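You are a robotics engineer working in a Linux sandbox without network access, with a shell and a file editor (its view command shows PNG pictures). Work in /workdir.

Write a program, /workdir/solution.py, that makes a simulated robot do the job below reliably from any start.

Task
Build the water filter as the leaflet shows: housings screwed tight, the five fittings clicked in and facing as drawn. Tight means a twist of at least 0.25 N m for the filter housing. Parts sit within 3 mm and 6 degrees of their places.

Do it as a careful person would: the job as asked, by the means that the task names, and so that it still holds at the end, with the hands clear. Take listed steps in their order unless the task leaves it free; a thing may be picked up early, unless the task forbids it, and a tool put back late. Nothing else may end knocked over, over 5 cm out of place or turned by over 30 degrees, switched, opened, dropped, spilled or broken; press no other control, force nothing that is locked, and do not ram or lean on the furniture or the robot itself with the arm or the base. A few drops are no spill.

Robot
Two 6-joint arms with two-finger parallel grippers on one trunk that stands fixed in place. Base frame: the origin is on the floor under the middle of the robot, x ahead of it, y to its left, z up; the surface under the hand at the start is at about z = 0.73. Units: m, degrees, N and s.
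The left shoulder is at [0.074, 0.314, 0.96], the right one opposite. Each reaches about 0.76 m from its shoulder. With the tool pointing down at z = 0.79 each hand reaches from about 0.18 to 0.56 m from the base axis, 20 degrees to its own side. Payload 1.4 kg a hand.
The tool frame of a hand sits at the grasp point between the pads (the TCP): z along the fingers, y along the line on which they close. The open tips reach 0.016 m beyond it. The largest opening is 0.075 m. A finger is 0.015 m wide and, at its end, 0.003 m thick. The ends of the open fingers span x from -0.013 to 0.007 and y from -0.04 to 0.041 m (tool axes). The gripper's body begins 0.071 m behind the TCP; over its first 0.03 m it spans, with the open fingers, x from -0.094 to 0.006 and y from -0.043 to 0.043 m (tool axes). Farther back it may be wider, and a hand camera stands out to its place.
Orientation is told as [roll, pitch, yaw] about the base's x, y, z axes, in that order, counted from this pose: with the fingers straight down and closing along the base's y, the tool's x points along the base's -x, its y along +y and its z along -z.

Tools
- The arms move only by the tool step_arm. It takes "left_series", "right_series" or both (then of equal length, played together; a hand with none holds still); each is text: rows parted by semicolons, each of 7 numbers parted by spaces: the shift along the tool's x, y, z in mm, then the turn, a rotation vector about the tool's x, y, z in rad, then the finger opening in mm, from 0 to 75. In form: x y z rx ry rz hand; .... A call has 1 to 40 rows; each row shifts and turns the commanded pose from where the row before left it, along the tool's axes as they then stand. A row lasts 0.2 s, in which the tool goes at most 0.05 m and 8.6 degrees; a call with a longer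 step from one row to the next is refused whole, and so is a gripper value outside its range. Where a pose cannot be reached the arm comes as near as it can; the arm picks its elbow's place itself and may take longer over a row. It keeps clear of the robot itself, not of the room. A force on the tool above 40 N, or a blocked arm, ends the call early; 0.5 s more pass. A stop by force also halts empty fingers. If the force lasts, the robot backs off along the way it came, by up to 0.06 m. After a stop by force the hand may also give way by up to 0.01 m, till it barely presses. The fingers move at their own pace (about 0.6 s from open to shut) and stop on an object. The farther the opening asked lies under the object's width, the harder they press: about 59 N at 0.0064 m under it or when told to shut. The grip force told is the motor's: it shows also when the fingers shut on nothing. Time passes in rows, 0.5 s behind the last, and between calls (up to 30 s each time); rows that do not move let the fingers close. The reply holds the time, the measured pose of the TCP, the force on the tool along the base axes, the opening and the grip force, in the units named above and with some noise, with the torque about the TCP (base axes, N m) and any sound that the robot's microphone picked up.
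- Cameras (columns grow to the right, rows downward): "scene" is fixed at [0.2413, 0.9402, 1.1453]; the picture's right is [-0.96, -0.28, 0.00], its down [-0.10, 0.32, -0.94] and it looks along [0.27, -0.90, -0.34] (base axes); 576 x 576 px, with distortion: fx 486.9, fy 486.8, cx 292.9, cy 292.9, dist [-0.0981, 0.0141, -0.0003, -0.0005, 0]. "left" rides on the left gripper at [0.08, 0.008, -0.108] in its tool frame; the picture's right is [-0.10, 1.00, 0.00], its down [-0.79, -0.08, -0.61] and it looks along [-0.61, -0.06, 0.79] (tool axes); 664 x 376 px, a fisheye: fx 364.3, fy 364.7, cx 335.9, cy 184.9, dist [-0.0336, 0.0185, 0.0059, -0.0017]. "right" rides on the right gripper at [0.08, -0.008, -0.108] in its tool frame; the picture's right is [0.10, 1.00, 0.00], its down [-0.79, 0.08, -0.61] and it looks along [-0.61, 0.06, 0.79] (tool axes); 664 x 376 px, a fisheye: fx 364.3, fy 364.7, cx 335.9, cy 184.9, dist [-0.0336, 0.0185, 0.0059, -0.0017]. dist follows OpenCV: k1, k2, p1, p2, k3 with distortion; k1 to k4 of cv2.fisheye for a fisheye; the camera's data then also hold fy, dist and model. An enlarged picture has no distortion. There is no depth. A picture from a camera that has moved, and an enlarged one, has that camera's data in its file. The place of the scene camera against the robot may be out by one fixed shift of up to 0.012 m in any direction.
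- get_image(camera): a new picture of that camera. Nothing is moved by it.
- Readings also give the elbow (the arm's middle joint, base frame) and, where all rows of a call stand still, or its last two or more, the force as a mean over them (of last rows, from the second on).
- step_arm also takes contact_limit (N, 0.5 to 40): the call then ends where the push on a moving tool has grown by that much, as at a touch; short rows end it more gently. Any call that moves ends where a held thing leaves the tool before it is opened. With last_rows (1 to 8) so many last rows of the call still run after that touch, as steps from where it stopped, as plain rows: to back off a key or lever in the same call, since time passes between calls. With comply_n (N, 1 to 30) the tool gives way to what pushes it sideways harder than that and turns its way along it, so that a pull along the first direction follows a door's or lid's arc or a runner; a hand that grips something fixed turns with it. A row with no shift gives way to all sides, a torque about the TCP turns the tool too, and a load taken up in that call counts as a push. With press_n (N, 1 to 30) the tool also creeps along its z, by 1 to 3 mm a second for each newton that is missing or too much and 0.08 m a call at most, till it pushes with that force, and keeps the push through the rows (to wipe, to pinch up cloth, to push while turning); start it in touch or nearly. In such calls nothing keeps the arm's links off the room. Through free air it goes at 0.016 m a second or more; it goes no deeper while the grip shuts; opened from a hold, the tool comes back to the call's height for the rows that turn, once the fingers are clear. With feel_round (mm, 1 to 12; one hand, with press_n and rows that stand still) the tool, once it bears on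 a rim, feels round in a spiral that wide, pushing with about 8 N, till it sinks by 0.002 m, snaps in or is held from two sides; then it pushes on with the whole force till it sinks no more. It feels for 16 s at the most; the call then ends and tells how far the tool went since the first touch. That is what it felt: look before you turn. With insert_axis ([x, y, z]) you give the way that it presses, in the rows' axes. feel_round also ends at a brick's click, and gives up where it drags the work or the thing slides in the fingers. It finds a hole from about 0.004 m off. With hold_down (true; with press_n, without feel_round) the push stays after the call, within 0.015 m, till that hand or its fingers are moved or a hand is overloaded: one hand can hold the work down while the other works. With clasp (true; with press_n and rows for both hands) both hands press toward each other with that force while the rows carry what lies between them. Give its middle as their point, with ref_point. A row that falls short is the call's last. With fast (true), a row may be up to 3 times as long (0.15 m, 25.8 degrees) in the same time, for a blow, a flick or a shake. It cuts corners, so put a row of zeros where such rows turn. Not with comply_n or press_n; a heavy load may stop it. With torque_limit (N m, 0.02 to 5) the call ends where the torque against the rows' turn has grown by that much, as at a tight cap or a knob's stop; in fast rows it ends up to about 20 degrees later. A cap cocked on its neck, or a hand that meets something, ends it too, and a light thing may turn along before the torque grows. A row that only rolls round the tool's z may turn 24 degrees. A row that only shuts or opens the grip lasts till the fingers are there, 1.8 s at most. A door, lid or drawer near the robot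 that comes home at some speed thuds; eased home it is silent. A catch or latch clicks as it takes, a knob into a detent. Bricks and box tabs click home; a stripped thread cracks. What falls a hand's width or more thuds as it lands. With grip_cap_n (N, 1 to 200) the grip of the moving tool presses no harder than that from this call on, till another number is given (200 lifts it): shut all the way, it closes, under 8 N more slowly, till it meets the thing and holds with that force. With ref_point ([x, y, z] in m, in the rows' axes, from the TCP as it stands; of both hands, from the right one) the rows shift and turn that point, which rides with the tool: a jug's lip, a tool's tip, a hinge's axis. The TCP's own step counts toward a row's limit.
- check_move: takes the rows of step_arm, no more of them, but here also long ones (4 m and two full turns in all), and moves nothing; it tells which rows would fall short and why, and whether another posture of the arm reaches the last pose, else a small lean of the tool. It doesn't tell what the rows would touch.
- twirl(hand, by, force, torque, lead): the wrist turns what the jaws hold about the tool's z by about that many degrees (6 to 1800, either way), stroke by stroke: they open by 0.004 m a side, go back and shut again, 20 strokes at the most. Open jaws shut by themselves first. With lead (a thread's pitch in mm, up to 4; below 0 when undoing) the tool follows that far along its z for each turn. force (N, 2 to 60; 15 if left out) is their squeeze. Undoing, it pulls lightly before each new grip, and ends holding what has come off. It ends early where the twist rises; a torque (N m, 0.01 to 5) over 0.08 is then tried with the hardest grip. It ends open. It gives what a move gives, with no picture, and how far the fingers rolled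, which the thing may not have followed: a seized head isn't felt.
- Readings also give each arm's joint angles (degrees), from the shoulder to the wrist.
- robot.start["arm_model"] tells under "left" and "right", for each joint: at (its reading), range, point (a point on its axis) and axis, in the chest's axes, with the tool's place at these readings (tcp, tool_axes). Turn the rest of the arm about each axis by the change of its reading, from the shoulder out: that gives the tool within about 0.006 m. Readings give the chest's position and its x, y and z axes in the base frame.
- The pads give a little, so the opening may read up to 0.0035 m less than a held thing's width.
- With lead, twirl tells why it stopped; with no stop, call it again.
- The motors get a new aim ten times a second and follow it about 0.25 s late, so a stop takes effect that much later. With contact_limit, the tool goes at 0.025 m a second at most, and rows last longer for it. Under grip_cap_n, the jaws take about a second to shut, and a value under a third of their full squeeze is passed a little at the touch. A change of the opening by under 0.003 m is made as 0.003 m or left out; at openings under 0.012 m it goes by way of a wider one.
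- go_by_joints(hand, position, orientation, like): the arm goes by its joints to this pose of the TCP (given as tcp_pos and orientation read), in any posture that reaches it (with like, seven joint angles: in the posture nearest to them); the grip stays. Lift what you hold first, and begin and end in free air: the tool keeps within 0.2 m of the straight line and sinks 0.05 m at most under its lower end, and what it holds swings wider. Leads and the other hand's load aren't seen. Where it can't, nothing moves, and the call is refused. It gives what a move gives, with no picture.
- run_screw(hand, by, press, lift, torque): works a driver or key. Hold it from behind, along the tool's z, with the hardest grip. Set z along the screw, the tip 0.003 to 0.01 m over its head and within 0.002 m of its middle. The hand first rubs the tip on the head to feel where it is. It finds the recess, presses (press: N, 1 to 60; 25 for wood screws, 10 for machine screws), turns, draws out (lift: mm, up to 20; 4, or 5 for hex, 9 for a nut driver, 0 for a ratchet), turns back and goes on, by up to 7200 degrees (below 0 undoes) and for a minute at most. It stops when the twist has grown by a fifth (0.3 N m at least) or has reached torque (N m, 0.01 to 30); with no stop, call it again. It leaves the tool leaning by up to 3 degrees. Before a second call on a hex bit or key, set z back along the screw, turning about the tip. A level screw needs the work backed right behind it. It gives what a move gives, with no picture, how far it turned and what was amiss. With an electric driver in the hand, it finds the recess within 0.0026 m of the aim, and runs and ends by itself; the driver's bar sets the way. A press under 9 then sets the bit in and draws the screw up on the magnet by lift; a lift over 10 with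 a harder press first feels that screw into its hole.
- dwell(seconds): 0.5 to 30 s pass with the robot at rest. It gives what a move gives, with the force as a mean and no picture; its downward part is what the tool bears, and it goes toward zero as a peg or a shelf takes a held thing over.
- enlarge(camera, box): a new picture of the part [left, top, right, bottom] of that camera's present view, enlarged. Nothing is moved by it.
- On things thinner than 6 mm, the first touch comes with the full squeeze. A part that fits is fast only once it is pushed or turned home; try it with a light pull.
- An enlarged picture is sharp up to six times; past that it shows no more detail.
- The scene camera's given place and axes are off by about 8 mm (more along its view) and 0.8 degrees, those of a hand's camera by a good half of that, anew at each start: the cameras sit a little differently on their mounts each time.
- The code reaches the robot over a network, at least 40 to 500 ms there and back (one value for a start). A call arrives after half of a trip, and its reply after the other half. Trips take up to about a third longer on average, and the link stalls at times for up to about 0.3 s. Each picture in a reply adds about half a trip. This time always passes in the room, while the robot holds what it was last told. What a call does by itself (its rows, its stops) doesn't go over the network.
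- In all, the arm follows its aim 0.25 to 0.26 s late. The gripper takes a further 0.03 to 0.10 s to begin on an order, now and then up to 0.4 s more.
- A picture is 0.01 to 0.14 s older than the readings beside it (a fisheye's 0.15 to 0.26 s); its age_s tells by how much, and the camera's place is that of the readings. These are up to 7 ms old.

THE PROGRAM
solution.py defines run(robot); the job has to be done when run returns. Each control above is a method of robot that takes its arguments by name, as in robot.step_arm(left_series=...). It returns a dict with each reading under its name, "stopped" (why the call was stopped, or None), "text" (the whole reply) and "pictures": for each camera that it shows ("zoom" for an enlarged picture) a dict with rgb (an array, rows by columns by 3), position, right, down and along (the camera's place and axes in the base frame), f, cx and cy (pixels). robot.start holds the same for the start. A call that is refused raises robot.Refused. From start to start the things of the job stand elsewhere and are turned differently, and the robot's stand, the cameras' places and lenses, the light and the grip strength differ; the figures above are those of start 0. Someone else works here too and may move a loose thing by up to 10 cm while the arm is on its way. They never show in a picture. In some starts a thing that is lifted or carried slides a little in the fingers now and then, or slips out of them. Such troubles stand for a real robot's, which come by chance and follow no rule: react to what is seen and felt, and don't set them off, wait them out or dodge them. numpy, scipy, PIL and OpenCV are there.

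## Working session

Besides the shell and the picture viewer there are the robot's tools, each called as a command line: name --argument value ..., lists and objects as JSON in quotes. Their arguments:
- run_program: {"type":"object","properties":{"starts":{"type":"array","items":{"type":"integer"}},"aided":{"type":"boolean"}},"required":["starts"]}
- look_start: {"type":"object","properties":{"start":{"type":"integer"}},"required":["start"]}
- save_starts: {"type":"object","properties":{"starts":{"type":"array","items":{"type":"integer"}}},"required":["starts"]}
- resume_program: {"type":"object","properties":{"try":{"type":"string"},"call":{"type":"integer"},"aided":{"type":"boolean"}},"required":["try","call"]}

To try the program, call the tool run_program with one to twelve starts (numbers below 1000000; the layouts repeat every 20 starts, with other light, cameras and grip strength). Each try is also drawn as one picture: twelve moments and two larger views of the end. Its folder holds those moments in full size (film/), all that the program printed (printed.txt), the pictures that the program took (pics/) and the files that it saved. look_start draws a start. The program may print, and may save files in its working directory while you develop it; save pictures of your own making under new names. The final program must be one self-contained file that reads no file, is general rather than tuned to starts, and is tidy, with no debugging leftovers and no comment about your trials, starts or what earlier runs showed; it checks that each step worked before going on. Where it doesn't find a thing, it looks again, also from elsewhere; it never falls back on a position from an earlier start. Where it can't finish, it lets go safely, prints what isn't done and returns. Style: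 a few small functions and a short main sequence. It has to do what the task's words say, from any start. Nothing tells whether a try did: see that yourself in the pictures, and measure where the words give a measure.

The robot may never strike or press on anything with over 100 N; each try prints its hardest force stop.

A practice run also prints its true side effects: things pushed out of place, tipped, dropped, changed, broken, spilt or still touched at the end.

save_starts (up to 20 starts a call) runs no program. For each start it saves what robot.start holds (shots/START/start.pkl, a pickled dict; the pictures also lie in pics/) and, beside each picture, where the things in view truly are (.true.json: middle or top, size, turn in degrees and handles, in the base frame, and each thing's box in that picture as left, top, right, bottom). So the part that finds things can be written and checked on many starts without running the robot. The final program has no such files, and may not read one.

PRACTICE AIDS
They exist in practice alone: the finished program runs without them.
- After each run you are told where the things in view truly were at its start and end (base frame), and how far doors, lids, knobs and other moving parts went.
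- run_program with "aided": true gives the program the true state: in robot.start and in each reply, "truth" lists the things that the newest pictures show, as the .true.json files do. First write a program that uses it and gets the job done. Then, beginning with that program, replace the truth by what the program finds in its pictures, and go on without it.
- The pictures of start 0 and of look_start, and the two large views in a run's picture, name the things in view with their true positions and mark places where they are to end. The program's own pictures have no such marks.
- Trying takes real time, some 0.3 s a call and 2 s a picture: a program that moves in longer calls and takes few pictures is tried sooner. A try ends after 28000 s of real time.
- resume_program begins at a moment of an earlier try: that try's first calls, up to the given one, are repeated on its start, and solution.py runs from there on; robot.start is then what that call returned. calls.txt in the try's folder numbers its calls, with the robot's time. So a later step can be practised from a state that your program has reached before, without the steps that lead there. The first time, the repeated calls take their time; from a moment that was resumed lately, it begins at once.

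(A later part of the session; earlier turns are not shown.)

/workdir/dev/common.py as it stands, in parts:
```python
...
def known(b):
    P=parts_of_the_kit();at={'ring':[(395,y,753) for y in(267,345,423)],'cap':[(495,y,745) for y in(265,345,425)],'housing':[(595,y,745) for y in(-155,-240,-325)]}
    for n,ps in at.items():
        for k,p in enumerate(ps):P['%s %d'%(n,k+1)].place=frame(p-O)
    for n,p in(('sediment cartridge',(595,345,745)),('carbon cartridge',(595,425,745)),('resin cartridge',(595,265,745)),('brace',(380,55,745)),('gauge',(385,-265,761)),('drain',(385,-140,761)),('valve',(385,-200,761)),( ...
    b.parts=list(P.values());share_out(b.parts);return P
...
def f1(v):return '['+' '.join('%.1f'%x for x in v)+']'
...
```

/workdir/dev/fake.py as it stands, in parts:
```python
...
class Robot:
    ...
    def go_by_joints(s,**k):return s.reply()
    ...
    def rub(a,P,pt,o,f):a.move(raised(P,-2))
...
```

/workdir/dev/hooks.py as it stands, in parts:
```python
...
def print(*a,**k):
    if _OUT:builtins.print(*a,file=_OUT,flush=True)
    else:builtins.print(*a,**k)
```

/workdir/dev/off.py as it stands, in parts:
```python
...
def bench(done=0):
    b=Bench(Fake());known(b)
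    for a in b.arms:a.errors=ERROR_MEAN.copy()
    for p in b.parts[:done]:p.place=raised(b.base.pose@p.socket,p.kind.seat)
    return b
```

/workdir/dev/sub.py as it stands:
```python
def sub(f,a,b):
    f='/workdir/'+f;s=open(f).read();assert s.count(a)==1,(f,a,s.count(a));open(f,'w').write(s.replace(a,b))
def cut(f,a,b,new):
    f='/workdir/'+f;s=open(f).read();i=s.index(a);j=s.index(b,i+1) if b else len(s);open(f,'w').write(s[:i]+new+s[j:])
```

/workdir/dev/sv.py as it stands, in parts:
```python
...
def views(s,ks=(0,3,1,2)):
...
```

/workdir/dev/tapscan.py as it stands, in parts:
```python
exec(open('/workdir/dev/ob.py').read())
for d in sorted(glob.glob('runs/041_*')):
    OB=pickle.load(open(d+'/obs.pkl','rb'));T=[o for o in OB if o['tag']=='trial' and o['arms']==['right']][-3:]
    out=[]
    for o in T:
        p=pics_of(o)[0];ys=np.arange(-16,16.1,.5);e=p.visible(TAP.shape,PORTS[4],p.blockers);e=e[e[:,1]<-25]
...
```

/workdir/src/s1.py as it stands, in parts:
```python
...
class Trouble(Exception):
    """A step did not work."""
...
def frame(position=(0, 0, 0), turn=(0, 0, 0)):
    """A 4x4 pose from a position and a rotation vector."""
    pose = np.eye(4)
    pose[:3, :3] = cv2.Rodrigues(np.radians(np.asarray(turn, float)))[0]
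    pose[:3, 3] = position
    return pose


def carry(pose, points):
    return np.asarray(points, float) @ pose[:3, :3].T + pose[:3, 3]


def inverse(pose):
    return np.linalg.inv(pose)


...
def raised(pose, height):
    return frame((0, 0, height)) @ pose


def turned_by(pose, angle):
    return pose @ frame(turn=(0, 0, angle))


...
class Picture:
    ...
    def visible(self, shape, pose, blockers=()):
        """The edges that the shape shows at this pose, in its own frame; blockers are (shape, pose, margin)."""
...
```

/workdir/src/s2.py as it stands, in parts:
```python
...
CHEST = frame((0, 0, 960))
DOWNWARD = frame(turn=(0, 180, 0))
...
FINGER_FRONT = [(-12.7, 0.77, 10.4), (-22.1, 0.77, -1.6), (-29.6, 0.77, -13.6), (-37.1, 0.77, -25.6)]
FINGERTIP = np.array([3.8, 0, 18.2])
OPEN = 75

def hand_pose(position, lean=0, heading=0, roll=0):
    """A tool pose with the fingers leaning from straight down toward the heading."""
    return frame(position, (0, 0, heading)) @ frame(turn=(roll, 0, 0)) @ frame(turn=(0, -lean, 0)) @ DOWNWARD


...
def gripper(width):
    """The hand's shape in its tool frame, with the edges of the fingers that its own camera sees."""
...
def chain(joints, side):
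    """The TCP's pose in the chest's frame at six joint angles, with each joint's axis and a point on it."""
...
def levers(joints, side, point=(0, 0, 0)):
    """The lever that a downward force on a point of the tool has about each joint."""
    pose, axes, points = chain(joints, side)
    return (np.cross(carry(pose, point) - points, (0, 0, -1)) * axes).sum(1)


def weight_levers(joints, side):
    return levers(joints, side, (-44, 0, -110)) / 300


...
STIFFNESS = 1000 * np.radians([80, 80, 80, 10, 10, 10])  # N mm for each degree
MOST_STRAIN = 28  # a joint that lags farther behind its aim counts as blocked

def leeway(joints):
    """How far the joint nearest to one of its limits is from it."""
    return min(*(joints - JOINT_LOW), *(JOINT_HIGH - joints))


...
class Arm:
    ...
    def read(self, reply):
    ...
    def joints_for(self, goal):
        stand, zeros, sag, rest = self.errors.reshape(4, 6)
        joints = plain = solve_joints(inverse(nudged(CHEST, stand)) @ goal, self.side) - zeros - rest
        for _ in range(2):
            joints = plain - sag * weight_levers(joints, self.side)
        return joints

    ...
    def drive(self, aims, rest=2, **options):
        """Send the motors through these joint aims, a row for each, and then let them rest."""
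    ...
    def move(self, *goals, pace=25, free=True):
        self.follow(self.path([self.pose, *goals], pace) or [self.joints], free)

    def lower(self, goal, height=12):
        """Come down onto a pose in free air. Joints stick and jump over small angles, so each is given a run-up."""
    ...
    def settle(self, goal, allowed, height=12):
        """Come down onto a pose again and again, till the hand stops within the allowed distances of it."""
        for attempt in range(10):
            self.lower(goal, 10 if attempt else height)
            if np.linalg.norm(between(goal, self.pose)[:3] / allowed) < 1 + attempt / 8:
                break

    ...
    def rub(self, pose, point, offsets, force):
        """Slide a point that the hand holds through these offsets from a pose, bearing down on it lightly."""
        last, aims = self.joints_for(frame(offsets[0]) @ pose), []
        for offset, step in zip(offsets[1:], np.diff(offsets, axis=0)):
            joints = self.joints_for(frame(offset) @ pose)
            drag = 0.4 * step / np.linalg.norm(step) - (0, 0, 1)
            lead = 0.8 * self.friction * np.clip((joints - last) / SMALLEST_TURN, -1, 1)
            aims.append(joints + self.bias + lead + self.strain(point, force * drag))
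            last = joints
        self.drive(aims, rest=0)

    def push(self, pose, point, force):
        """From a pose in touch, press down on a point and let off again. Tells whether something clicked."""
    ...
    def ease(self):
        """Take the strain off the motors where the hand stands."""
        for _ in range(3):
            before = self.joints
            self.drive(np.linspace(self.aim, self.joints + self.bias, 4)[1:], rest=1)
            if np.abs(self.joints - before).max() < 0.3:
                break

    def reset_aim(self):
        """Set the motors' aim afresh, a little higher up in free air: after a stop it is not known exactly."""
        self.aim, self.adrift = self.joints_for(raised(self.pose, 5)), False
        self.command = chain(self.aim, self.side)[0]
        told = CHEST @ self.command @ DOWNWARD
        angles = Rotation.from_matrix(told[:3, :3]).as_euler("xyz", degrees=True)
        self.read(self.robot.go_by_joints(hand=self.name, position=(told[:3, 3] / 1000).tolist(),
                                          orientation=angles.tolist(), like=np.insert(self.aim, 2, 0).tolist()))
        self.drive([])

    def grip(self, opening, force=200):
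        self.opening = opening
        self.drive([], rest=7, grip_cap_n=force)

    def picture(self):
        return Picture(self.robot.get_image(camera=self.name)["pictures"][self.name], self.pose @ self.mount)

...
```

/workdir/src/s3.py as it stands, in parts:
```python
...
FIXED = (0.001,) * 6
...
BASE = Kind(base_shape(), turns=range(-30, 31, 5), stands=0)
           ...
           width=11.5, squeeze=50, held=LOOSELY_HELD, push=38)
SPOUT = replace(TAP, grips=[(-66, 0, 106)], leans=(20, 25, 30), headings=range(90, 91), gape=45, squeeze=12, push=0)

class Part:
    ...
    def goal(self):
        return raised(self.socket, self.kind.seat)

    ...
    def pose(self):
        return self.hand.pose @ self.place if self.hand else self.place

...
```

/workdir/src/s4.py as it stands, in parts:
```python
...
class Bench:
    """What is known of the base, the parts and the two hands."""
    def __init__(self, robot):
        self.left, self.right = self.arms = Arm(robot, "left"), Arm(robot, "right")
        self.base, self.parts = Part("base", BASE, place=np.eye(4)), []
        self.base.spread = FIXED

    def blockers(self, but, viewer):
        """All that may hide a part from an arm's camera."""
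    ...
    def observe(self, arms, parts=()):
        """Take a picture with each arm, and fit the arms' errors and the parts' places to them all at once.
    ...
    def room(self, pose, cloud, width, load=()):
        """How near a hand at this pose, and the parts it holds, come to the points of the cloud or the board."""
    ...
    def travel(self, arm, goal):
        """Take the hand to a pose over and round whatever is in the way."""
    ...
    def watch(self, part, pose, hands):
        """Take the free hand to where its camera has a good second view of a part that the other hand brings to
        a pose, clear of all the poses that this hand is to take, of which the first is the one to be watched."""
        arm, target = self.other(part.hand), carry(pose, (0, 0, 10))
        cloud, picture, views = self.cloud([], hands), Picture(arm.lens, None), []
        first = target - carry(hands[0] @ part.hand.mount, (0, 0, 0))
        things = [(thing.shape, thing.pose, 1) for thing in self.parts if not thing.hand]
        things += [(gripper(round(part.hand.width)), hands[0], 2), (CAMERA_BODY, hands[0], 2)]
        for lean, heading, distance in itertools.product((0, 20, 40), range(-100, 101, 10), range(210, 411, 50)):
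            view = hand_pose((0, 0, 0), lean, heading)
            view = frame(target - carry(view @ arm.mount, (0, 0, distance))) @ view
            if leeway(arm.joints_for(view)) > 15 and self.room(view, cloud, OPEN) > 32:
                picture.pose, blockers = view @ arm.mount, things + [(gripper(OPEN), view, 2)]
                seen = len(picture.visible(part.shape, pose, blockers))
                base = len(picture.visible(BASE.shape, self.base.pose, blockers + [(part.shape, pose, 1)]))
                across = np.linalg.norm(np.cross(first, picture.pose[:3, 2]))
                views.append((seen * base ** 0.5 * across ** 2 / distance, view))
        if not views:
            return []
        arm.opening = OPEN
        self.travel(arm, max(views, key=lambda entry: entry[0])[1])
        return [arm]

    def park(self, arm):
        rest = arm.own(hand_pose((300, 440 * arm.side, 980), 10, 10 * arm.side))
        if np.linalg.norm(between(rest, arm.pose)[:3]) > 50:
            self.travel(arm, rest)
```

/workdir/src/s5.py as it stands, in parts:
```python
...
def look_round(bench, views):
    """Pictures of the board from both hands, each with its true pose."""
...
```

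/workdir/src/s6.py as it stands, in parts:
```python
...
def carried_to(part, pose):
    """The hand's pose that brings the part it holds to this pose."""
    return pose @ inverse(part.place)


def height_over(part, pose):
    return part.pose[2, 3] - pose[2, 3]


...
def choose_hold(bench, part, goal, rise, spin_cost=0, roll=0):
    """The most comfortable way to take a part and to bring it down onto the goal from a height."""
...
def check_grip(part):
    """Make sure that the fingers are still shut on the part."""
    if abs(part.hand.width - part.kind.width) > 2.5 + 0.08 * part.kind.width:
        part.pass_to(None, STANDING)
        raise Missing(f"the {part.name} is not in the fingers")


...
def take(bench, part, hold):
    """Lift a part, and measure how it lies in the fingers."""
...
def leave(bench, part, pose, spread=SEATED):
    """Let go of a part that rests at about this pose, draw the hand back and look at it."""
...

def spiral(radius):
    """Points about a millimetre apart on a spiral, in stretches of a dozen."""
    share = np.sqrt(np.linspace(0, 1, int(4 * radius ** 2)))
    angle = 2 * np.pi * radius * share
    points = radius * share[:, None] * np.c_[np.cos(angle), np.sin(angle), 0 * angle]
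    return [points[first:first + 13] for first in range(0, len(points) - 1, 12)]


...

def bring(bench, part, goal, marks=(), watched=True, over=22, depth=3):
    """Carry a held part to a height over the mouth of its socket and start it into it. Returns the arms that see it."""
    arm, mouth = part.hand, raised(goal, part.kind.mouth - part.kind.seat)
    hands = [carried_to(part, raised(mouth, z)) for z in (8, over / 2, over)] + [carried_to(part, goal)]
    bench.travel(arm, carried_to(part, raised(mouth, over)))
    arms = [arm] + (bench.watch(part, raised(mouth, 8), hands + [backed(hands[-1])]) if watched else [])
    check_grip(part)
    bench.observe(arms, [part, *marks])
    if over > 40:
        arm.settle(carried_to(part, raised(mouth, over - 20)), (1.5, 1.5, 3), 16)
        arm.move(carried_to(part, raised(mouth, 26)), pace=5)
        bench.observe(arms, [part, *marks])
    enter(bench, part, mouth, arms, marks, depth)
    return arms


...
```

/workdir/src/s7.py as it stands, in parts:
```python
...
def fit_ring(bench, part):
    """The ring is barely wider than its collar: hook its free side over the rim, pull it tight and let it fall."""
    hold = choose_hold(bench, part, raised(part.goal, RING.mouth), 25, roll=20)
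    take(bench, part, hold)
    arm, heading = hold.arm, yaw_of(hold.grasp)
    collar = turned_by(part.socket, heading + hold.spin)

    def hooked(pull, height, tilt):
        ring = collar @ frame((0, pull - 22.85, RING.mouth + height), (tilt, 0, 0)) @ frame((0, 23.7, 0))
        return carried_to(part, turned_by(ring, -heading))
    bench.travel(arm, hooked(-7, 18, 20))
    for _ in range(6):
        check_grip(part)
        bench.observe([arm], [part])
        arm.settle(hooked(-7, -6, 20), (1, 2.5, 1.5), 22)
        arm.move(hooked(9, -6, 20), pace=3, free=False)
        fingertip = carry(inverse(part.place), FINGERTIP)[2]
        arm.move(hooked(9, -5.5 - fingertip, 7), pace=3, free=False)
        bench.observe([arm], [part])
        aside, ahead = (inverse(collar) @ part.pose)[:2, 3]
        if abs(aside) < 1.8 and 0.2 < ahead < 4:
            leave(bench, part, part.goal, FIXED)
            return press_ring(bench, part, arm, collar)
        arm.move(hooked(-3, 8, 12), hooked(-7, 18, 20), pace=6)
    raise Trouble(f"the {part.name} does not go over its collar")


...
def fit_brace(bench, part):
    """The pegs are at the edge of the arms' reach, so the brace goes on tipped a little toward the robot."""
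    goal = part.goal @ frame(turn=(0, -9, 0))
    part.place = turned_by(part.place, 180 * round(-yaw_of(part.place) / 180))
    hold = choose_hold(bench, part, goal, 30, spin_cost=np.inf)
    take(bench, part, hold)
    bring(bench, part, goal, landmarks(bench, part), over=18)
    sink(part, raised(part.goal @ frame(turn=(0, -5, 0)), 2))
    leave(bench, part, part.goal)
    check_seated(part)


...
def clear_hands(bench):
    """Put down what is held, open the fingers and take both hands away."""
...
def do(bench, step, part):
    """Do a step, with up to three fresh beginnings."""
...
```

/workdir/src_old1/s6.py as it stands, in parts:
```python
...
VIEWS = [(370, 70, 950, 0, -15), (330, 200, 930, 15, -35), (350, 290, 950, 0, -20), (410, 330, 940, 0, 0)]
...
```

run_program --starts '[15,2]' --aided true

```text
start 15: the program ran to its end; ended at 824 s after 511 calls; force stops 0; side effects: none; picture: runs/043_start15/film.png
truly, at the start (base frame, m): sealing ring middle [0.395, 0.267, 0.755], turned -90.0 degrees; sediment cartridge middle [0.595, 0.345, 0.796], turned -90.0 degrees; centring cap middle [0.495, 0.265, 0.752], turned -90.0 degrees; sealing ring middle [0.395, 0.345, 0.755], turned -90.0 degrees; carbon cartridge middle [0.595, 0.425, 0.796], turned -90.0 degrees; centring cap middle [0.495, 0.345, 0.752], turned -90.0 degrees; sealing ring middle [0.395, 0.423, 0.755], turned -90.0 degrees; resin cartridge middle [0.595, 0.265, 0.796], turned -90.0 degrees; centring cap middle [0.495, 0.425, 0.752], turned -90.0 degrees; top brace middle [0.38, 0.055, 0.751], turned -90.0 degrees; filter housing middle [0.595, -0.155, 0.811], turned -90.0 degrees; filter housing middle [0.595, -0.24, 0.811], turned -90.0 degrees;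 filter housing middle [0.595, -0.325, 0.811], turned -90.0 degrees; inlet elbow middle [0.385, -0.32, 0.77], turned -90.0 degrees; pressure gauge middle [0.385, -0.265, 0.766], turned -90.0 degrees; drain stopper middle [0.385, -0.14, 0.763], turned -90.0 degrees
truly, at the end (base frame, m): sealing ring middle [0.395, 0.267, 0.755], turned -90.0 degrees; sediment cartridge middle [0.595, 0.345, 0.796], turned -90.0 degrees; centring cap middle [0.495, 0.265, 0.752], turned -90.0 degrees; sealing ring middle [0.395, 0.345, 0.755], turned -90.0 degrees; carbon cartridge middle [0.595, 0.425, 0.796], turned -90.0 degrees; centring cap middle [0.495, 0.345, 0.752], turned -90.0 degrees; sealing ring middle [0.395, 0.423, 0.755], turned -90.0 degrees; resin cartridge middle [0.595, 0.265, 0.796], turned -90.0 degrees; centring cap middle [0.495, 0.425, 0.752], turned -90.0 degrees; top brace middle [0.38, 0.055, 0.751], turned -90.0 degrees; filter housing middle [0.595, -0.155, 0.811], turned -90.0 degrees; filter housing middle [0.595, -0.24, 0.811], turned -90.0 degrees; filter housing middle [0.595, -0.325, 0.811], turned -90.0 degrees; inlet elbow middle [0.488, 0.187, 0.785], turned -98.0 degrees; pressure gauge middle [0.487, 0.115, 0.781], turned -89.0 degrees; drain stopper middle [0.385, -0.14, 0.763], turned -90.0 degrees

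start 2: the program ran to its end; ended at 1392 s after 749 calls; force stops 0; side effects: none; picture: runs/043_start2/film.png
truly, at the start (base frame, m): sealing ring middle [0.395, 0.267, 0.755], turned -90.0 degrees; sediment cartridge middle [0.595, 0.345, 0.796], turned -90.0 degrees; centring cap middle [0.495, 0.265, 0.752], turned -90.0 degrees; sealing ring middle [0.395, 0.345, 0.755], turned -90.0 degrees; carbon cartridge middle [0.595, 0.425, 0.796], turned -90.0 degrees; centring cap middle [0.495, 0.345, 0.752], turned -90.0 degrees; sealing ring middle [0.395, 0.423, 0.755], turned -90.0 degrees; resin cartridge middle [0.595, 0.265, 0.796], turned -90.0 degrees; centring cap middle [0.495, 0.425, 0.752], turned -90.0 degrees; top brace middle [0.38, 0.055, 0.751], turned -90.0 degrees; filter housing middle [0.595, -0.155, 0.811], turned -90.0 degrees; filter housing middle [0.595, -0.24, 0.811], turned -90.0 degrees; filter housing middle [0.595, -0.325, 0.811], turned -90.0 degrees; inlet elbow middle [0.385, -0.32, 0.77], turned -90.0 degrees; pressure gauge middle [0.385, -0.265, 0.766], turned -90.0 degrees; drain stopper middle [0.385, -0.14, 0.763], turned -90.0 degrees
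truly, at the end (base frame, m): sealing ring middle [0.395, 0.267, 0.755], turned -90.0 degrees; sediment cartridge middle [0.595, 0.345, 0.796], turned -90.0 degrees; centring cap middle [0.495, 0.265, 0.752], turned -90.0 degrees; sealing ring middle [0.395, 0.345, 0.755], turned -90.0 degrees; carbon cartridge middle [0.595, 0.425, 0.796], turned -90.0 degrees; centring cap middle [0.495, 0.345, 0.752], turned -90.0 degrees; sealing ring middle [0.395, 0.423, 0.755], turned -90.0 degrees; resin cartridge middle [0.595, 0.265, 0.796], turned -90.0 degrees; centring cap middle [0.495, 0.425, 0.752], turned -90.0 degrees; top brace middle [0.38, 0.055, 0.751], turned -90.0 degrees; filter housing middle [0.595, -0.155, 0.811], turned -90.0 degrees; filter housing middle [0.595, -0.24, 0.811], turned -90.0 degrees; filter housing middle [0.595, -0.325, 0.811], turned -90.0 degrees; inlet elbow middle [0.49, 0.186, 0.785], turned -109.0 degrees; pressure gauge middle [0.487, 0.115, 0.781], turned -90.0 degrees; drain stopper middle [0.385, -0.14, 0.763], turned -90.0 degrees
```

```bash
cd /workdir && grep -h "^ZZ\|GAVE\|HOLD\|Error" runs/043_start15/out.txt | cut -c1-170; grep -h "^ZZ valve\|^ZZ tap\|GAVE\|Error" runs/043_start2/out.txt | cut -c1-170
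```

```text
HOLD valve right z 24 lean 30 head -0 spin 0 mark -5.8
ZZ valve 1 1.5 0.4 2.8,1.2 3.1,3.0 3.4,2.0 2.6,3.7 3.2,-0.9 1.7,3.0 2.0,-0.5 -0.5,2.5 -0.1,0.8 -0.2,1.3 -0.2,0.6 -1.0,3.3 z 1.3 -0.0
ZZ valve 1 1.5 0.8 3.1,1.2 2.8,0.7 3.0,-0.9 0.2,7.0 0.0,2.4 -0.0,3.0 0.5,0.9 -1.9,6.9 -0.6,-2.0 -0.9,1.9 -0.4,-2.1 -3.6,9.1 z 0.3 0.2
ZZ valve 2 2.5 0.4 3.3,0.4 3.7,0.5 3.6,0.7 3.0,1.0 2.7,-1.2 1.8,3.4 2.1,-0.6 2.1,0.2 2.0,-0.4 0.4,3.2 0.8,-1.1 -1.8,4.3 z 0.7 0.2
ZZ valve 2 2.5 0.8 3.1,-0.7 3.3,1.6 3.2,-2.4 2.5,2.9 1.3,-3.7 0.9,0.2 -0.1,-4.3 -0.8,1.6 -1.5,-6.4 -2.8,4.2 -2.6,-5.7 -2.9,1.1 z 2.2 -0.2
ZZ valve 0 2.5 0.6 2.0,-0.5 1.3,1.0 1.6,-1.3 -0.0,8.8 -0.5,-1.1 -0.5,0.6 -2.3,-4.6 -3.9,-0.5 -3.4,-1.5 -4.6,1.5 -4.0,-2.2 -5.5,3.9 z 0.2 0.2
ZZ valve 2 0 0 3.6,0.5 4.6,0.0 4.3,-0.4 2.9,3.9 4.4,-1.2 1.5,5.1 1.4,-1.6 0.2,5.1 0.6,-2.2 -0.9,3.8 -0.1,-3.9 -2.3,3.1 z 0.0 0.4
HOLD tap right z 42 lean 55 head -20 spin 0 mark -11.5
ZZ tap 1 1.5 0.4 3.0,0.4 2.6,0.2 2.8,-0.1 2.6,4.2 1.6,1.2 3.0,3.5 2.2,0.2 0.7,3.7 1.0,1.4 0.7,2.5 -1.2,-0.8 -3.1,5.3 z 0.2 0.3
ZZ tap 1 1.5 0.8 1.9,0.1 2.4,1.6 3.3,-0.8 1.3,9.7 1.2,-4.7 1.1,8.2 -0.3,-2.0 1.1,7.1 -0.1,-2.7 -2.9,9.0 -3.0,-2.9 -3.3,10.3 z 0.4 0.5
ZZ tap 2 2.5 0.4 3.9,-0.6 2.4,0.8 3.1,0.7 1.1,10.3 0.8,-0.2 1.9,4.0 -0.1,-1.3 1.0,5.8 -1.0,0.3 -0.6,3.9 -1.6,-0.9 -0.6,2.8 z 0.6 0.5
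ZZ tap 2 2.5 0.8 1.8,-0.6 3.0,0.9 3.6,-3.7 3.5,14.7 4.4,-5.0 1.1,13.3 3.5,-3.4 0.8,14.8 1.2,-4.1 -0.7,15.3 1.5,-7.1 -2.3,12.5 z 1.3 0.5
ZZ tap 0 2.5 0.6 3.6,-0.0 3.1,0.1 2.7,-4.8 2.7,9.4 2.0,-2.8 -0.5,8.8 0.6,-5.8 -1.1,10.8 -0.8,-4.1 -2.1,8.4 -3.2,-1.5 -4.9,9.9 z 1.2 0.7
ZZ tap 2 0 0 3.6,-1.0 2.1,1.1 3.2,-2.1 3.2,3.8 2.9,-2.3 0.9,6.2 -0.0,-0.1 0.6,4.7 1.0,0.1 -0.1,4.8 -0.8,-0.5 -2.6,4.7 z 0.5 0.8
HOLD gauge right z 24 lean 35 head 60 spin 0 mark -9.8
ZZ gauge 1 1.5 0.4 2.0,-0.5 3.0,-2.6 2.7,-1.1 4.5,2.6 1.3,-2.5 3.7,2.6 1.4,-2.5 2.4,-1.9 -0.0,-5.3 1.1,-2.0 -2.5,-3.1 -1.1,0.4 z -0.9 -0.1
ZZ gauge 1 1.5 0.8 2.2,-0.4 1.5,0.7 0.8,-7.8 5.7,9.8 -0.5,-8.4 3.3,5.4 -1.6,-8.1 1.8,5.1 -2.4,-6.2 -0.2,8.1 -3.9,-9.2 0.3,7.2 z -0.7 0.1
ZZ gauge 2 2.5 0.4 2.2,-0.1 3.5,-1.0 1.9,-1.8 3.5,2.1 1.0,-1.5 2.3,-0.7 -0.1,-4.7 1.6,0.7 -1.9,-6.9 1.1,2.5 -2.4,-6.1 -1.3,3.0 z 0.9 -0.6
ZZ gauge 2 2.5 0.8 2.6,-1.0 6.3,-1.5 -0.1,-14.1 5.1,14.1 0.2,-13.6 3.8,11.2 -0.7,-14.1 4.2,11.5 -1.9,-14.3 2.5,12.6 -4.8,-14.2 0.0,12.8 z 1.4 0.1
ZZ gauge 0 2.5 0.6 2.2,0.9 3.1,-0.0 -1.2,-10.5 3.5,7.7 -1.0,-10.9 3.1,4.6 -1.9,-11.7 1.5,5.5 -1.1,-9.3 -0.8,6.0 -5.2,-11.2 -1.6,6.0 z 3.0 -0.2
ZZ gauge 2 0 0 3.5,1.0 4.8,1.4 4.0,-5.2 4.5,2.8 3.2,-2.9 2.9,1.5 0.4,-4.8 2.0,2.0 -0.7,-4.0 0.5,1.4 -1.8,-6.5 0.4,1.5 z -0.4 -0.2
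HOLD elbow right z 22 lean 42 head 77 spin -7 mark -48.2
ZZ elbow 1 1.5 0.4 2.0,-0.7 6.0,0.2 2.8,-1.5 2.7,2.4 0.8,-2.0 0.9,2.5 -1.1,-0.5 0.4,0.1 -1.3,-2.1 -0.2,2.3 -2.6,-0.5 -1.3,1.0 z 0.4 0.5
ZZ elbow 1 1.5 0.8 3.4,-0.4 4.1,-1.5 1.3,-5.2 3.1,6.1 0.0,-8.9 2.9,4.6 -0.5,-6.1 0.2,3.8 -3.1,-6.0 1.5,4.9 -2.8,-7.2 -1.5,5.1 z 1.2 1.1
ZZ elbow 2 2.5 0.4 2.8,-0.5 3.7,-2.7 1.8,-2.5 1.8,0.2 -0.3,-2.4 0.5,-0.7 0.1,-2.5 1.7,-0.8 0.4,-3.7 1.6,-1.1 -0.4,-3.2 -1.0,1.7 z 1.0 1.0
ZZ elbow 2 2.5 0.8 3.9,0.3 4.6,-1.8 3.1,-9.4 4.7,6.0 -0.6,-12.6 2.0,6.3 -1.1,-11.8 2.6,6.7 -2.7,-9.9 0.2,6.9 -2.8,-10.6 -1.4,5.2 z 0.0 0.9
ZZ elbow 0 2.5 0.6 2.0,0.1 4.0,0.3 0.4,-7.6 1.5,1.4 -1.7,-5.9 0.4,7.8 -1.7,-5.9 1.2,6.3 -3.2,-7.3 -0.6,5.7 -3.4,-5.1 -4.1,6.7 z 1.1 0.6
ZZ elbow 2 0 0 2.8,0.0 6.1,-1.7 4.6,-5.4 4.1,2.4 2.2,-7.0 3.4,3.1 2.0,-3.0 2.1,2.7 1.7,-2.6 1.3,3.2 -0.8,-2.3 -0.6,1.8 z 4.3 1.1
ZZ valve 1 1.5 0.4 3.1,1.3 3.2,2.8 4.4,1.2 3.2,3.9 2.6,0.1 2.1,1.5 2.6,-0.0 1.2,2.3 0.9,0.6 0.5,2.3 0.0,1.0 -1.1,2.1 z 0.3 0.3
ZZ valve 1 1.5 0.8 2.6,-0.5 3.1,0.6 3.2,-1.4 3.1,8.0 3.5,-1.7 0.5,8.4 0.9,-0.1 -0.1,7.7 0.0,-2.4 -1.3,8.3 -1.9,-2.8 -4.8,6.4 z 1.2 0.3
ZZ valve 2 2.5 0.4 4.4,-0.8 4.2,2.2 5.0,1.0 4.2,5.0 4.3,1.4 3.2,4.7 3.3,1.9 1.0,5.0 1.1,1.7 0.0,4.2 -0.5,3.0 -1.4,5.4 z 0.4 0.5
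ZZ valve 2 2.5 0.8 3.1,1.5 5.1,0.4 4.0,-5.2 1.9,10.0 2.3,-4.4 1.6,10.4 1.3,-4.2 -0.8,9.8 -0.6,-3.7 0.2,10.3 -1.0,-3.4 -2.0,10.6 z 0.5 0.8
ZZ valve 0 2.5 0.6 3.1,0.9 4.8,1.4 2.7,-2.8 2.3,6.0 0.4,-5.2 -1.4,1.8 -0.9,-2.5 -0.2,6.3 -1.3,-4.4 -2.2,-1.1 -1.3,-4.3 -1.7,6.5 z 3.4 0.4
ZZ valve 2 0 0 2.8,-0.9 2.8,-1.0 2.8,-0.4 3.1,5.1 3.7,0.4 1.7,4.4 2.3,-0.7 1.1,4.0 1.6,0.4 -1.0,5.6 -0.6,0.9 -0.5,3.8 z 0.7 0.6
GAVE UP the valve does not go in
ZZ tap 1 1.5 0.4 3.1,1.2 3.7,2.6 3.6,0.4 3.5,0.8 2.2,-1.7 2.2,1.1 2.3,0.5 2.0,1.2 1.4,-0.5 0.7,0.8 0.2,-0.4 -0.2,1.0 z 2.8 0.7
ZZ tap 1 1.5 0.8 2.2,0.3 4.6,3.4 4.0,-0.2 3.5,6.2 3.4,-1.8 2.2,6.0 1.7,-3.6 0.2,9.8 0.6,-2.7 -0.4,6.8 -0.3,-2.8 -2.7,7.6 z 1.9 1.0
ZZ tap 2 2.5 0.4 1.8,0.7 5.7,3.6 4.2,3.0 4.4,3.6 3.7,1.4 3.4,2.0 3.2,0.7 2.5,1.9 1.4,-1.1 0.6,3.1 -0.4,-0.6 -0.5,2.3 z 0.6 0.6
ZZ tap 2 2.5 0.8 3.7,0.5 3.2,1.3 4.5,-5.9 3.7,10.5 3.9,-9.1 1.2,11.4 2.6,-8.4 -0.2,11.0 2.7,-7.4 -1.8,12.7 0.4,-6.3 -2.7,11.5 z 1.0 0.7
ZZ tap 0 2.5 0.6 4.2,0.3 3.7,0.1 3.6,-4.3 1.0,9.0 2.4,-3.5 0.2,8.0 2.1,-3.5 -0.6,7.4 -0.8,-3.4 -1.3,8.3 -1.5,-5.2 -4.5,8.1 z 0.9 1.1
ZZ tap 2 0 0 2.2,0.2 2.8,0.4 4.1,-1.3 4.5,3.1 3.6,-2.3 1.9,2.5 3.0,-0.2 1.8,3.5 0.4,-1.6 0.3,3.1 -0.3,-1.0 -1.3,3.3 z 1.1 0.7
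```

```bash
cd /workdir && export OMP_NUM_THREADS=1 && python3 - <<'E'
exec(open('dev/sub.py').read())
cut('src/s6.py','def spiral(','def bring(','''def zigzag(arm, reach):
    """Points that sweep a patch from side to side. They work toward the shoulder: the other way, the wrist digs in."""
    count = np.arange(12 * reach + 7)
    points = np.c_[reach - count / 6, reach * np.sin(np.pi * count / 3 + 0.5), 0 * count]
    return carry(frame(turn=(0, 0, -arm.side * arm.joints[0])), points)


def enter(bench, part, mouth, arms, marks=(), depth=3):
    """Bring a held part down into its socket, which it meets at the pose mouth, by sliding it about on the rim."""
    arm = part.hand
    for reach in (0.5, 2.5, 2.5, 3.5, 3.5, 5, 5):
        arm.lower(carried_to(part, raised(mouth, 8)), 10)
        check_grip(part)
        bench.observe(arms, [part, *marks])
        offsets = zigzag(arm, reach)
        arm.settle(frame(offsets[0]) @ carried_to(part, raised(mouth, 2.5)), (1.3, 1.3, 2), 8)
        for first in range(0, len(offsets) - 1, 12):
            arm.rub(carried_to(part, raised(mouth, -1.5)), mouth[:3, 3], offsets[first:first + 13], 2.5)
            if height_over(part, mouth) < -depth:
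                return arm.ease()
        arm.ease()
        arm.move(raised(arm.pose, 10), pace=4)
    raise Trouble(f"the {part.name} does not go in")


''')
sub('src/s2.py',"drag = 0.4 * step","drag = DRAG * step")
sub('src/s2.py',"MOST_STRAIN = 28","DRAG = 0.5\nMOST_STRAIN = 28")
# watcher keeps its distance, and tries from farther off if the robot holds it up
cut('src/s4.py','''            if leeway(arm.joints_for(view)) > 15''','    def park(','''            apart = min(np.linalg.norm(carry(view, HAND_MIDDLE) - carry(hand, HAND_MIDDLE)) for hand in hands)
            if leeway(arm.joints_for(view)) > 15 and apart > self.berth and self.room(view, cloud, OPEN) > 32:
                picture.pose, blockers = view @ arm.mount, things + [(gripper(OPEN), view, 2)]
                seen = len(picture.visible(part.shape, pose, blockers))
                base = len(picture.visible(BASE.shape, self.base.pose, blockers + [(part.shape, pose, 1)]))
                across = np.linalg.norm(np.cross(first, picture.pose[:3, 2]))
                views.append((seen * base ** 0.5 * across ** 2 / distance, view))
        if not views:
            return []
        arm.opening = OPEN
        try:
            self.travel(arm, max(views, key=lambda entry: entry[0])[1])
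        except Stopped:
            self.berth += 25
            self.park(arm)
            return self.watch(part, pose, hands)
        return [arm]

''')
sub('src/s4.py',"        self.base.spread = FIXED\n","        self.base.spread = FIXED\n        self.berth = 215  # how far apart the hands' middles are kept\n")
sub('src/s2.py',"levers(joints, side, (-44, 0, -110))","levers(joints, side, HAND_MIDDLE)")
sub('src/s2.py',"FINGERTIP = np.array([3.8, 0, 18.2])\n","FINGERTIP, HAND_MIDDLE = np.array([3.8, 0, 18.2]), (-44, 0, -110)\n")
cut('src/s2.py','    def reset_aim(','    def grip(','''    def reset_aim(self):
        """Set the motors' aim afresh, a little higher up in free air: after a stop it is not known exactly."""
        aim = self.joints_for(raised(self.pose, 5))
        command = chain(aim, self.side)[0]
        told = CHEST @ command @ DOWNWARD
        angles = Rotation.from_matrix(told[:3, :3]).as_euler("xyz", degrees=True)
        with suppress(self.robot.Refused):
            reply = self.robot.go_by_joints(hand=self.name, position=(told[:3, 3] / 1000).tolist(),
                                            orientation=angles.tolist(), like=np.insert(aim, 2, 0).tolist())
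            self.aim, self.command, self.adrift = aim, command, False
            self.read(reply)
            self.drive([])

''')
cut('src/s7.py','    for _ in range(6):\n        aside = arm.pose','    leave(bench, part, part.goal)\n    if abs(aside)','''    for _ in range(20):
        aside = arm.pose[0, 3] - part.goal[0, 3]
        if abs(aside) < 1.6:
            break
        aim = frame((-np.sign(aside) * np.clip(abs(aside), 3, 8), 0, 0)) @ aim
        arm.move(aim, pace=20, free=False)
''')
sub('src/s3.py',"gape=45, squeeze=12","gape=45, squeeze=25")
E
cat > dev/e24.py <<'E'
def trial(robot):
    global DRAG
    b=Bench(robot);P=known(b);parts=b.parts;b.parts=[];look_round(b,VIEWS[:3]);b.parts=parts;rng=np.random.default_rng(int(robot.start['left_tcp_pos'][0]*1e4))
    for n in('valve','gauge','elbow','tap'):
      try:
        p=P[n];hold=choose_hold(b,p,p.goal,35,spin_cost=15);take(b,p,hold);a=hold.arm;goal=turned_by(p.goal,hold.spin);mouth=raised(goal,14)
        arms=bring(b,p,goal);a.move(raised(a.pose,18),pace=4)
        for k in range(12):
            depth,N,DRAG=((1.5,2.5,.5),(.7,2.5,.5),(1.5,1.6,.7))[k%3]
            a.lower(carried_to(p,raised(mouth,8)),10)
            if k%3==0:b.observe(arms,[p])
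            m=frame((*rng.uniform(-1.5,1.5,2),0))@mouth;off=zigzag(a,2.5);H=frame(turn=(0,0,-a.side*a.joints[0]));out=[]
            a.settle(frame(off[0])@carried_to(p,raised(m,2.5)),(1.3,1.3,2),8);ok=0
            for f in range(0,len(off)-1,12):
                a.rub(carried_to(p,raised(m,-depth)),m[:3,3],off[f:f+13],N);out.append(f1(carry(inverse(H),carry(p.pose,(0,0,-14))-carry(m,(0,0,-14)))))
                if height_over(p,m)<-3:ok=1;break
            print('ZZ',n,k%3,ok,'off',f1(carry(inverse(H),mouth[:3,3]-m[:3,3])[:2]),*out);a.ease();a.move(raised(a.pose,18 if ok else 10),pace=4)
        DRAG=.5;enter(b,p,mouth,arms);p.home=raised(goal,2.5);a.push(carried_to(p,p.home),goal[:3,3],4)
        if hold.spin:leave(b,p,p.home)
        if n=='tap':do(b,click_in,p);do(b,face_by_touch,p)
        elif p.hand:leave(b,p,p.home)
      except Trouble as t:print('GAVE UP',t);clear_hands(b)
    a=b.right;b.park(b.left);a.opening=OPEN
    for x,y,z,l,h in[(-70,-30,170,5,0),(-50,-130,150,15,60),(-110,-60,100,35,20)]:
        try:b.travel(a,P['tap'].goal@hand_pose((x,y,z),l,h));b.observe([a])
        except Trouble as t:print('VIEW',x,t)
E
dev/mk.sh dev/e24.py && python3 dev/fake.py 13 | grep -v "^face \|^click_in  "; sed -i "s/runs\/041_\*/runs\/%s_*'%sys.argv[1]+'/" dev/tapscan.py; sed -i "s/    for o in T:/    for o in T[:3]:/" dev/tapscan.py; python3 dev/tapscan.py 042
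```

```text
fit_housing HOLD housing 2 right z 94 lean 55 head 40 spin 0 mark -2.9
  eye [-125.9 67.4 79.1]
   ok t59 cpu 4
tighten STROKE right 46 80 -10
   ok t208 cpu 1
fit_brace HOLD brace left z 17 lean 45 head -90 spin 0 mark -17.6
  eye [-236.4 -16.7 211.5]
   ok t262 cpu 1
start_fitting HOLD drain right z 19 lean 35 head 10 spin 0 mark -6.8
  eye [-34.7 172.3 67.9]
   ok t304 cpu 4
start_fitting HOLD valve right z 24 lean 35 head -0 spin 0 mark -6.2
  eye [-108.2 152.2 78.7]
   ok t356 cpu 2
start_fitting HOLD gauge left z 24 lean 50 head -60 spin 0 mark -11.2
  eye [-170.3 -58.6 67.2]
   ok t411 cpu 4
start_fitting HOLD elbow right z 22 lean 42 head 77 spin -17 mark -50.6
  eye [-189.2 217.3 67.9]
   ok t471 cpu 2
click_in HOLD elbow left z 24 lean 35 head -0 spin 0 mark -1.1
   ok t500 cpu 0
start_fitting HOLD tap right z 42 lean 55 head -20 spin 0 mark -9.6
  eye [-69.6 111.1 178.2]
   ok t541 cpu 1
face_by_touch HOLD tap right z 106 lean 30 head 90 spin 0 mark -16.7
   ok t578 cpu 1
start15 -0.5(14) -9.5(8) | 0.0(16) 5.0(12) | 0.0(15) -13.0(9) | 0.0(11) -12.5(10) | 0.0(9) 1.0(9) | 1.0(7) 0.0(7)
start18 
start2 0.0(12) -10.0(7) | 1.5(12) 2.5(11) | 0.5(16) -12.0(7) | 0.5(15) -13.0(6) | -3.0(7) -5.0(6) | -4.0(8) -3.0(8)
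start3 -6.5(8) -13.0(4) | -5.0(9) -3.5(8) | -4.5(15) -13.0(6) | -4.0(14) -14.5(10) | -7.0(3) -10.0(3) | 14.0(5) -10.0(4)
start5 -1.5(9) -0.5(9) | 2.5(12) 0.5(12) | -0.5(15) -13.0(7) | -0.5(11) -12.5(7) | 1.5(5) -0.5(5) | 2.5(5) 10.5(5)
start9 -2.0(15) -9.5(6) | -2.0(15) -1.0(15) | -1.0(14) -2.0(12) | -1.0(17) -13.5(9) | -0.5(6) 14.5(6) | 14.5(7) 13.0(7)
```

run_program --starts '[15,2,18]' --aided true

```text
start 15: the program ran to its end; ended at 2064 s after 934 calls; force stops 0; side effects: none; picture: runs/044_start15/film.png
truly, at the start (base frame, m): sealing ring middle [0.395, 0.267, 0.755], turned -90.0 degrees; sediment cartridge middle [0.595, 0.345, 0.796], turned -90.0 degrees; centring cap middle [0.495, 0.265, 0.752], turned -90.0 degrees; sealing ring middle [0.395, 0.345, 0.755], turned -90.0 degrees; carbon cartridge middle [0.595, 0.425, 0.796], turned -90.0 degrees; centring cap middle [0.495, 0.345, 0.752], turned -90.0 degrees; sealing ring middle [0.395, 0.423, 0.755], turned -90.0 degrees; resin cartridge middle [0.595, 0.265, 0.796], turned -90.0 degrees; centring cap middle [0.495, 0.425, 0.752], turned -90.0 degrees; top brace middle [0.38, 0.055, 0.751], turned -90.0 degrees; filter housing middle [0.595, -0.155, 0.811], turned -90.0 degrees; filter housing middle [0.595, -0.24, 0.811], turned -90.0 degrees; filter housing middle [0.595, -0.325, 0.811], turned -90.0 degrees; inlet elbow middle [0.385, -0.32, 0.77], turned -90.0 degrees; pressure gauge middle [0.385, -0.265, 0.766], turned -90.0 degrees; drain stopper middle [0.385, -0.14, 0.763], turned -90.0 degrees
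truly, at the end (base frame, m): sealing ring middle [0.395, 0.267, 0.755], turned -90.0 degrees; sediment cartridge middle [0.595, 0.345, 0.796], turned -90.0 degrees; centring cap middle [0.495, 0.265, 0.752], turned -90.0 degrees; sealing ring middle [0.395, 0.345, 0.755], turned -90.0 degrees; carbon cartridge middle [0.595, 0.425, 0.796], turned -90.0 degrees; centring cap middle [0.495, 0.345, 0.752], turned -90.0 degrees; sealing ring middle [0.395, 0.423, 0.755], turned -90.0 degrees; resin cartridge middle [0.595, 0.265, 0.796], turned -90.0 degrees; centring cap middle [0.495, 0.425, 0.752], turned -90.0 degrees; top brace middle [0.38, 0.055, 0.751], turned -90.0 degrees; filter housing middle [0.595, -0.155, 0.811], turned -90.0 degrees; filter housing middle [0.596, -0.241, 0.811], turned -89.0 degrees; filter housing middle [0.595, -0.325, 0.811], turned -90.0 degrees; inlet elbow middle [0.49, 0.186, 0.785], turned -110.0 degrees; pressure gauge middle [0.486, 0.115, 0.781], turned -89.0 degrees; drain stopper middle [0.385, -0.14, 0.763], turned -90.0 degrees

start 2: the program ran to its end; ended at 1487 s after 657 calls; force stops 0; side effects: none; picture: runs/044_start2/film.png
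truly, at the start (base frame, m): sealing ring middle [0.395, 0.267, 0.755], turned -90.0 degrees; sediment cartridge middle [0.595, 0.345, 0.796], turned -90.0 degrees; centring cap middle [0.495, 0.265, 0.752], turned -90.0 degrees; sealing ring middle [0.395, 0.345, 0.755], turned -90.0 degrees; carbon cartridge middle [0.595, 0.425, 0.796], turned -90.0 degrees; centring cap middle [0.495, 0.345, 0.752], turned -90.0 degrees; sealing ring middle [0.395, 0.423, 0.755], turned -90.0 degrees; resin cartridge middle [0.595, 0.265, 0.796], turned -90.0 degrees; centring cap middle [0.495, 0.425, 0.752], turned -90.0 degrees; top brace middle [0.38, 0.055, 0.751], turned -90.0 degrees; filter housing middle [0.595, -0.155, 0.811], turned -90.0 degrees; filter housing middle [0.595, -0.24, 0.811], turned -90.0 degrees; filter housing middle [0.595, -0.325, 0.811], turned -90.0 degrees; inlet elbow middle [0.385, -0.32, 0.77], turned -90.0 degrees; pressure gauge middle [0.385, -0.265, 0.766], turned -90.0 degrees; drain stopper middle [0.385, -0.14, 0.763], turned -90.0 degrees
truly, at the end (base frame, m): sealing ring middle [0.395, 0.267, 0.755], turned -90.0 degrees; sediment cartridge middle [0.595, 0.345, 0.796], turned -90.0 degrees; centring cap middle [0.495, 0.265, 0.752], turned -90.0 degrees; sealing ring middle [0.395, 0.345, 0.755], turned -90.0 degrees; carbon cartridge middle [0.595, 0.425, 0.796], turned -90.0 degrees; centring cap middle [0.495, 0.345, 0.752], turned -90.0 degrees; sealing ring middle [0.395, 0.423, 0.755], turned -90.0 degrees; resin cartridge middle [0.595, 0.265, 0.796], turned -90.0 degrees; centring cap middle [0.495, 0.425, 0.752], turned -90.0 degrees; top brace middle [0.38, 0.055, 0.751], turned -90.0 degrees; filter housing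 middle [0.604, -0.152, 0.811], turned -86.0 degrees; filter housing middle [0.595, -0.24, 0.811], turned -90.0 degrees; filter housing middle [0.595, -0.325, 0.811], turned -90.0 degrees; inlet elbow middle [0.385, -0.32, 0.77], turned -90.0 degrees; pressure gauge middle [0.487, 0.115, 0.781], turned -90.0 degrees; drain stopper middle [0.385, -0.14, 0.763], turned -90.0 degrees

start 18: the program ran to its end; ended at 1618 s after 692 calls; force stops 0; side effects: none; picture: runs/044_start18/film.png
truly, at the start (base frame, m): sealing ring middle [0.395, 0.267, 0.755], turned -90.0 degrees; sediment cartridge middle [0.595, 0.345, 0.796], turned -90.0 degrees; centring cap middle [0.495, 0.265, 0.752], turned -90.0 degrees; sealing ring middle [0.395, 0.345, 0.755], turned -90.0 degrees; carbon cartridge middle [0.595, 0.425, 0.796], turned -90.0 degrees; centring cap middle [0.495, 0.345, 0.752], turned -90.0 degrees; sealing ring middle [0.395, 0.423, 0.755], turned -90.0 degrees; resin cartridge middle [0.595, 0.265, 0.796], turned -90.0 degrees; centring cap middle [0.495, 0.425, 0.752], turned -90.0 degrees; top brace middle [0.38, 0.055, 0.751], turned -90.0 degrees; filter housing middle [0.595, -0.155, 0.811], turned -90.0 degrees; filter housing middle [0.595, -0.24, 0.811], turned -90.0 degrees; filter housing middle [0.595, -0.325, 0.811], turned -90.0 degrees; inlet elbow middle [0.385, -0.32, 0.77], turned -90.0 degrees; pressure gauge middle [0.385, -0.265, 0.766], turned -90.0 degrees; drain stopper middle [0.385, -0.14, 0.763], turned -90.0 degrees
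truly, at the end (base frame, m): sealing ring middle [0.395, 0.267, 0.755], turned -90.0 degrees; sediment cartridge middle [0.595, 0.345, 0.796], turned -90.0 degrees; centring cap middle [0.495, 0.265, 0.752], turned -90.0 degrees; sealing ring middle [0.395, 0.345, 0.755], turned -90.0 degrees; carbon cartridge middle [0.595, 0.425, 0.796], turned -90.0 degrees; centring cap middle [0.495, 0.345, 0.752], turned -90.0 degrees; sealing ring middle [0.395, 0.423, 0.755], turned -90.0 degrees; resin cartridge middle [0.595, 0.265, 0.796], turned -90.0 degrees; centring cap middle [0.495, 0.425, 0.752], turned -90.0 degrees; top brace middle [0.38, 0.055, 0.751], turned -90.0 degrees; filter housing middle [0.595, -0.155, 0.811], turned -90.0 degrees; filter housing middle [0.595, -0.24, 0.811], turned -90.0 degrees; filter housing middle [0.595, -0.325, 0.811], turned -90.0 degrees; inlet elbow middle [0.488, 0.186, 0.785], turned -97.0 degrees; pressure gauge middle [0.487, 0.115, 0.781], turned -93.0 degrees; drain stopper middle [0.385, -0.14, 0.763], turned -90.0 degrees
```

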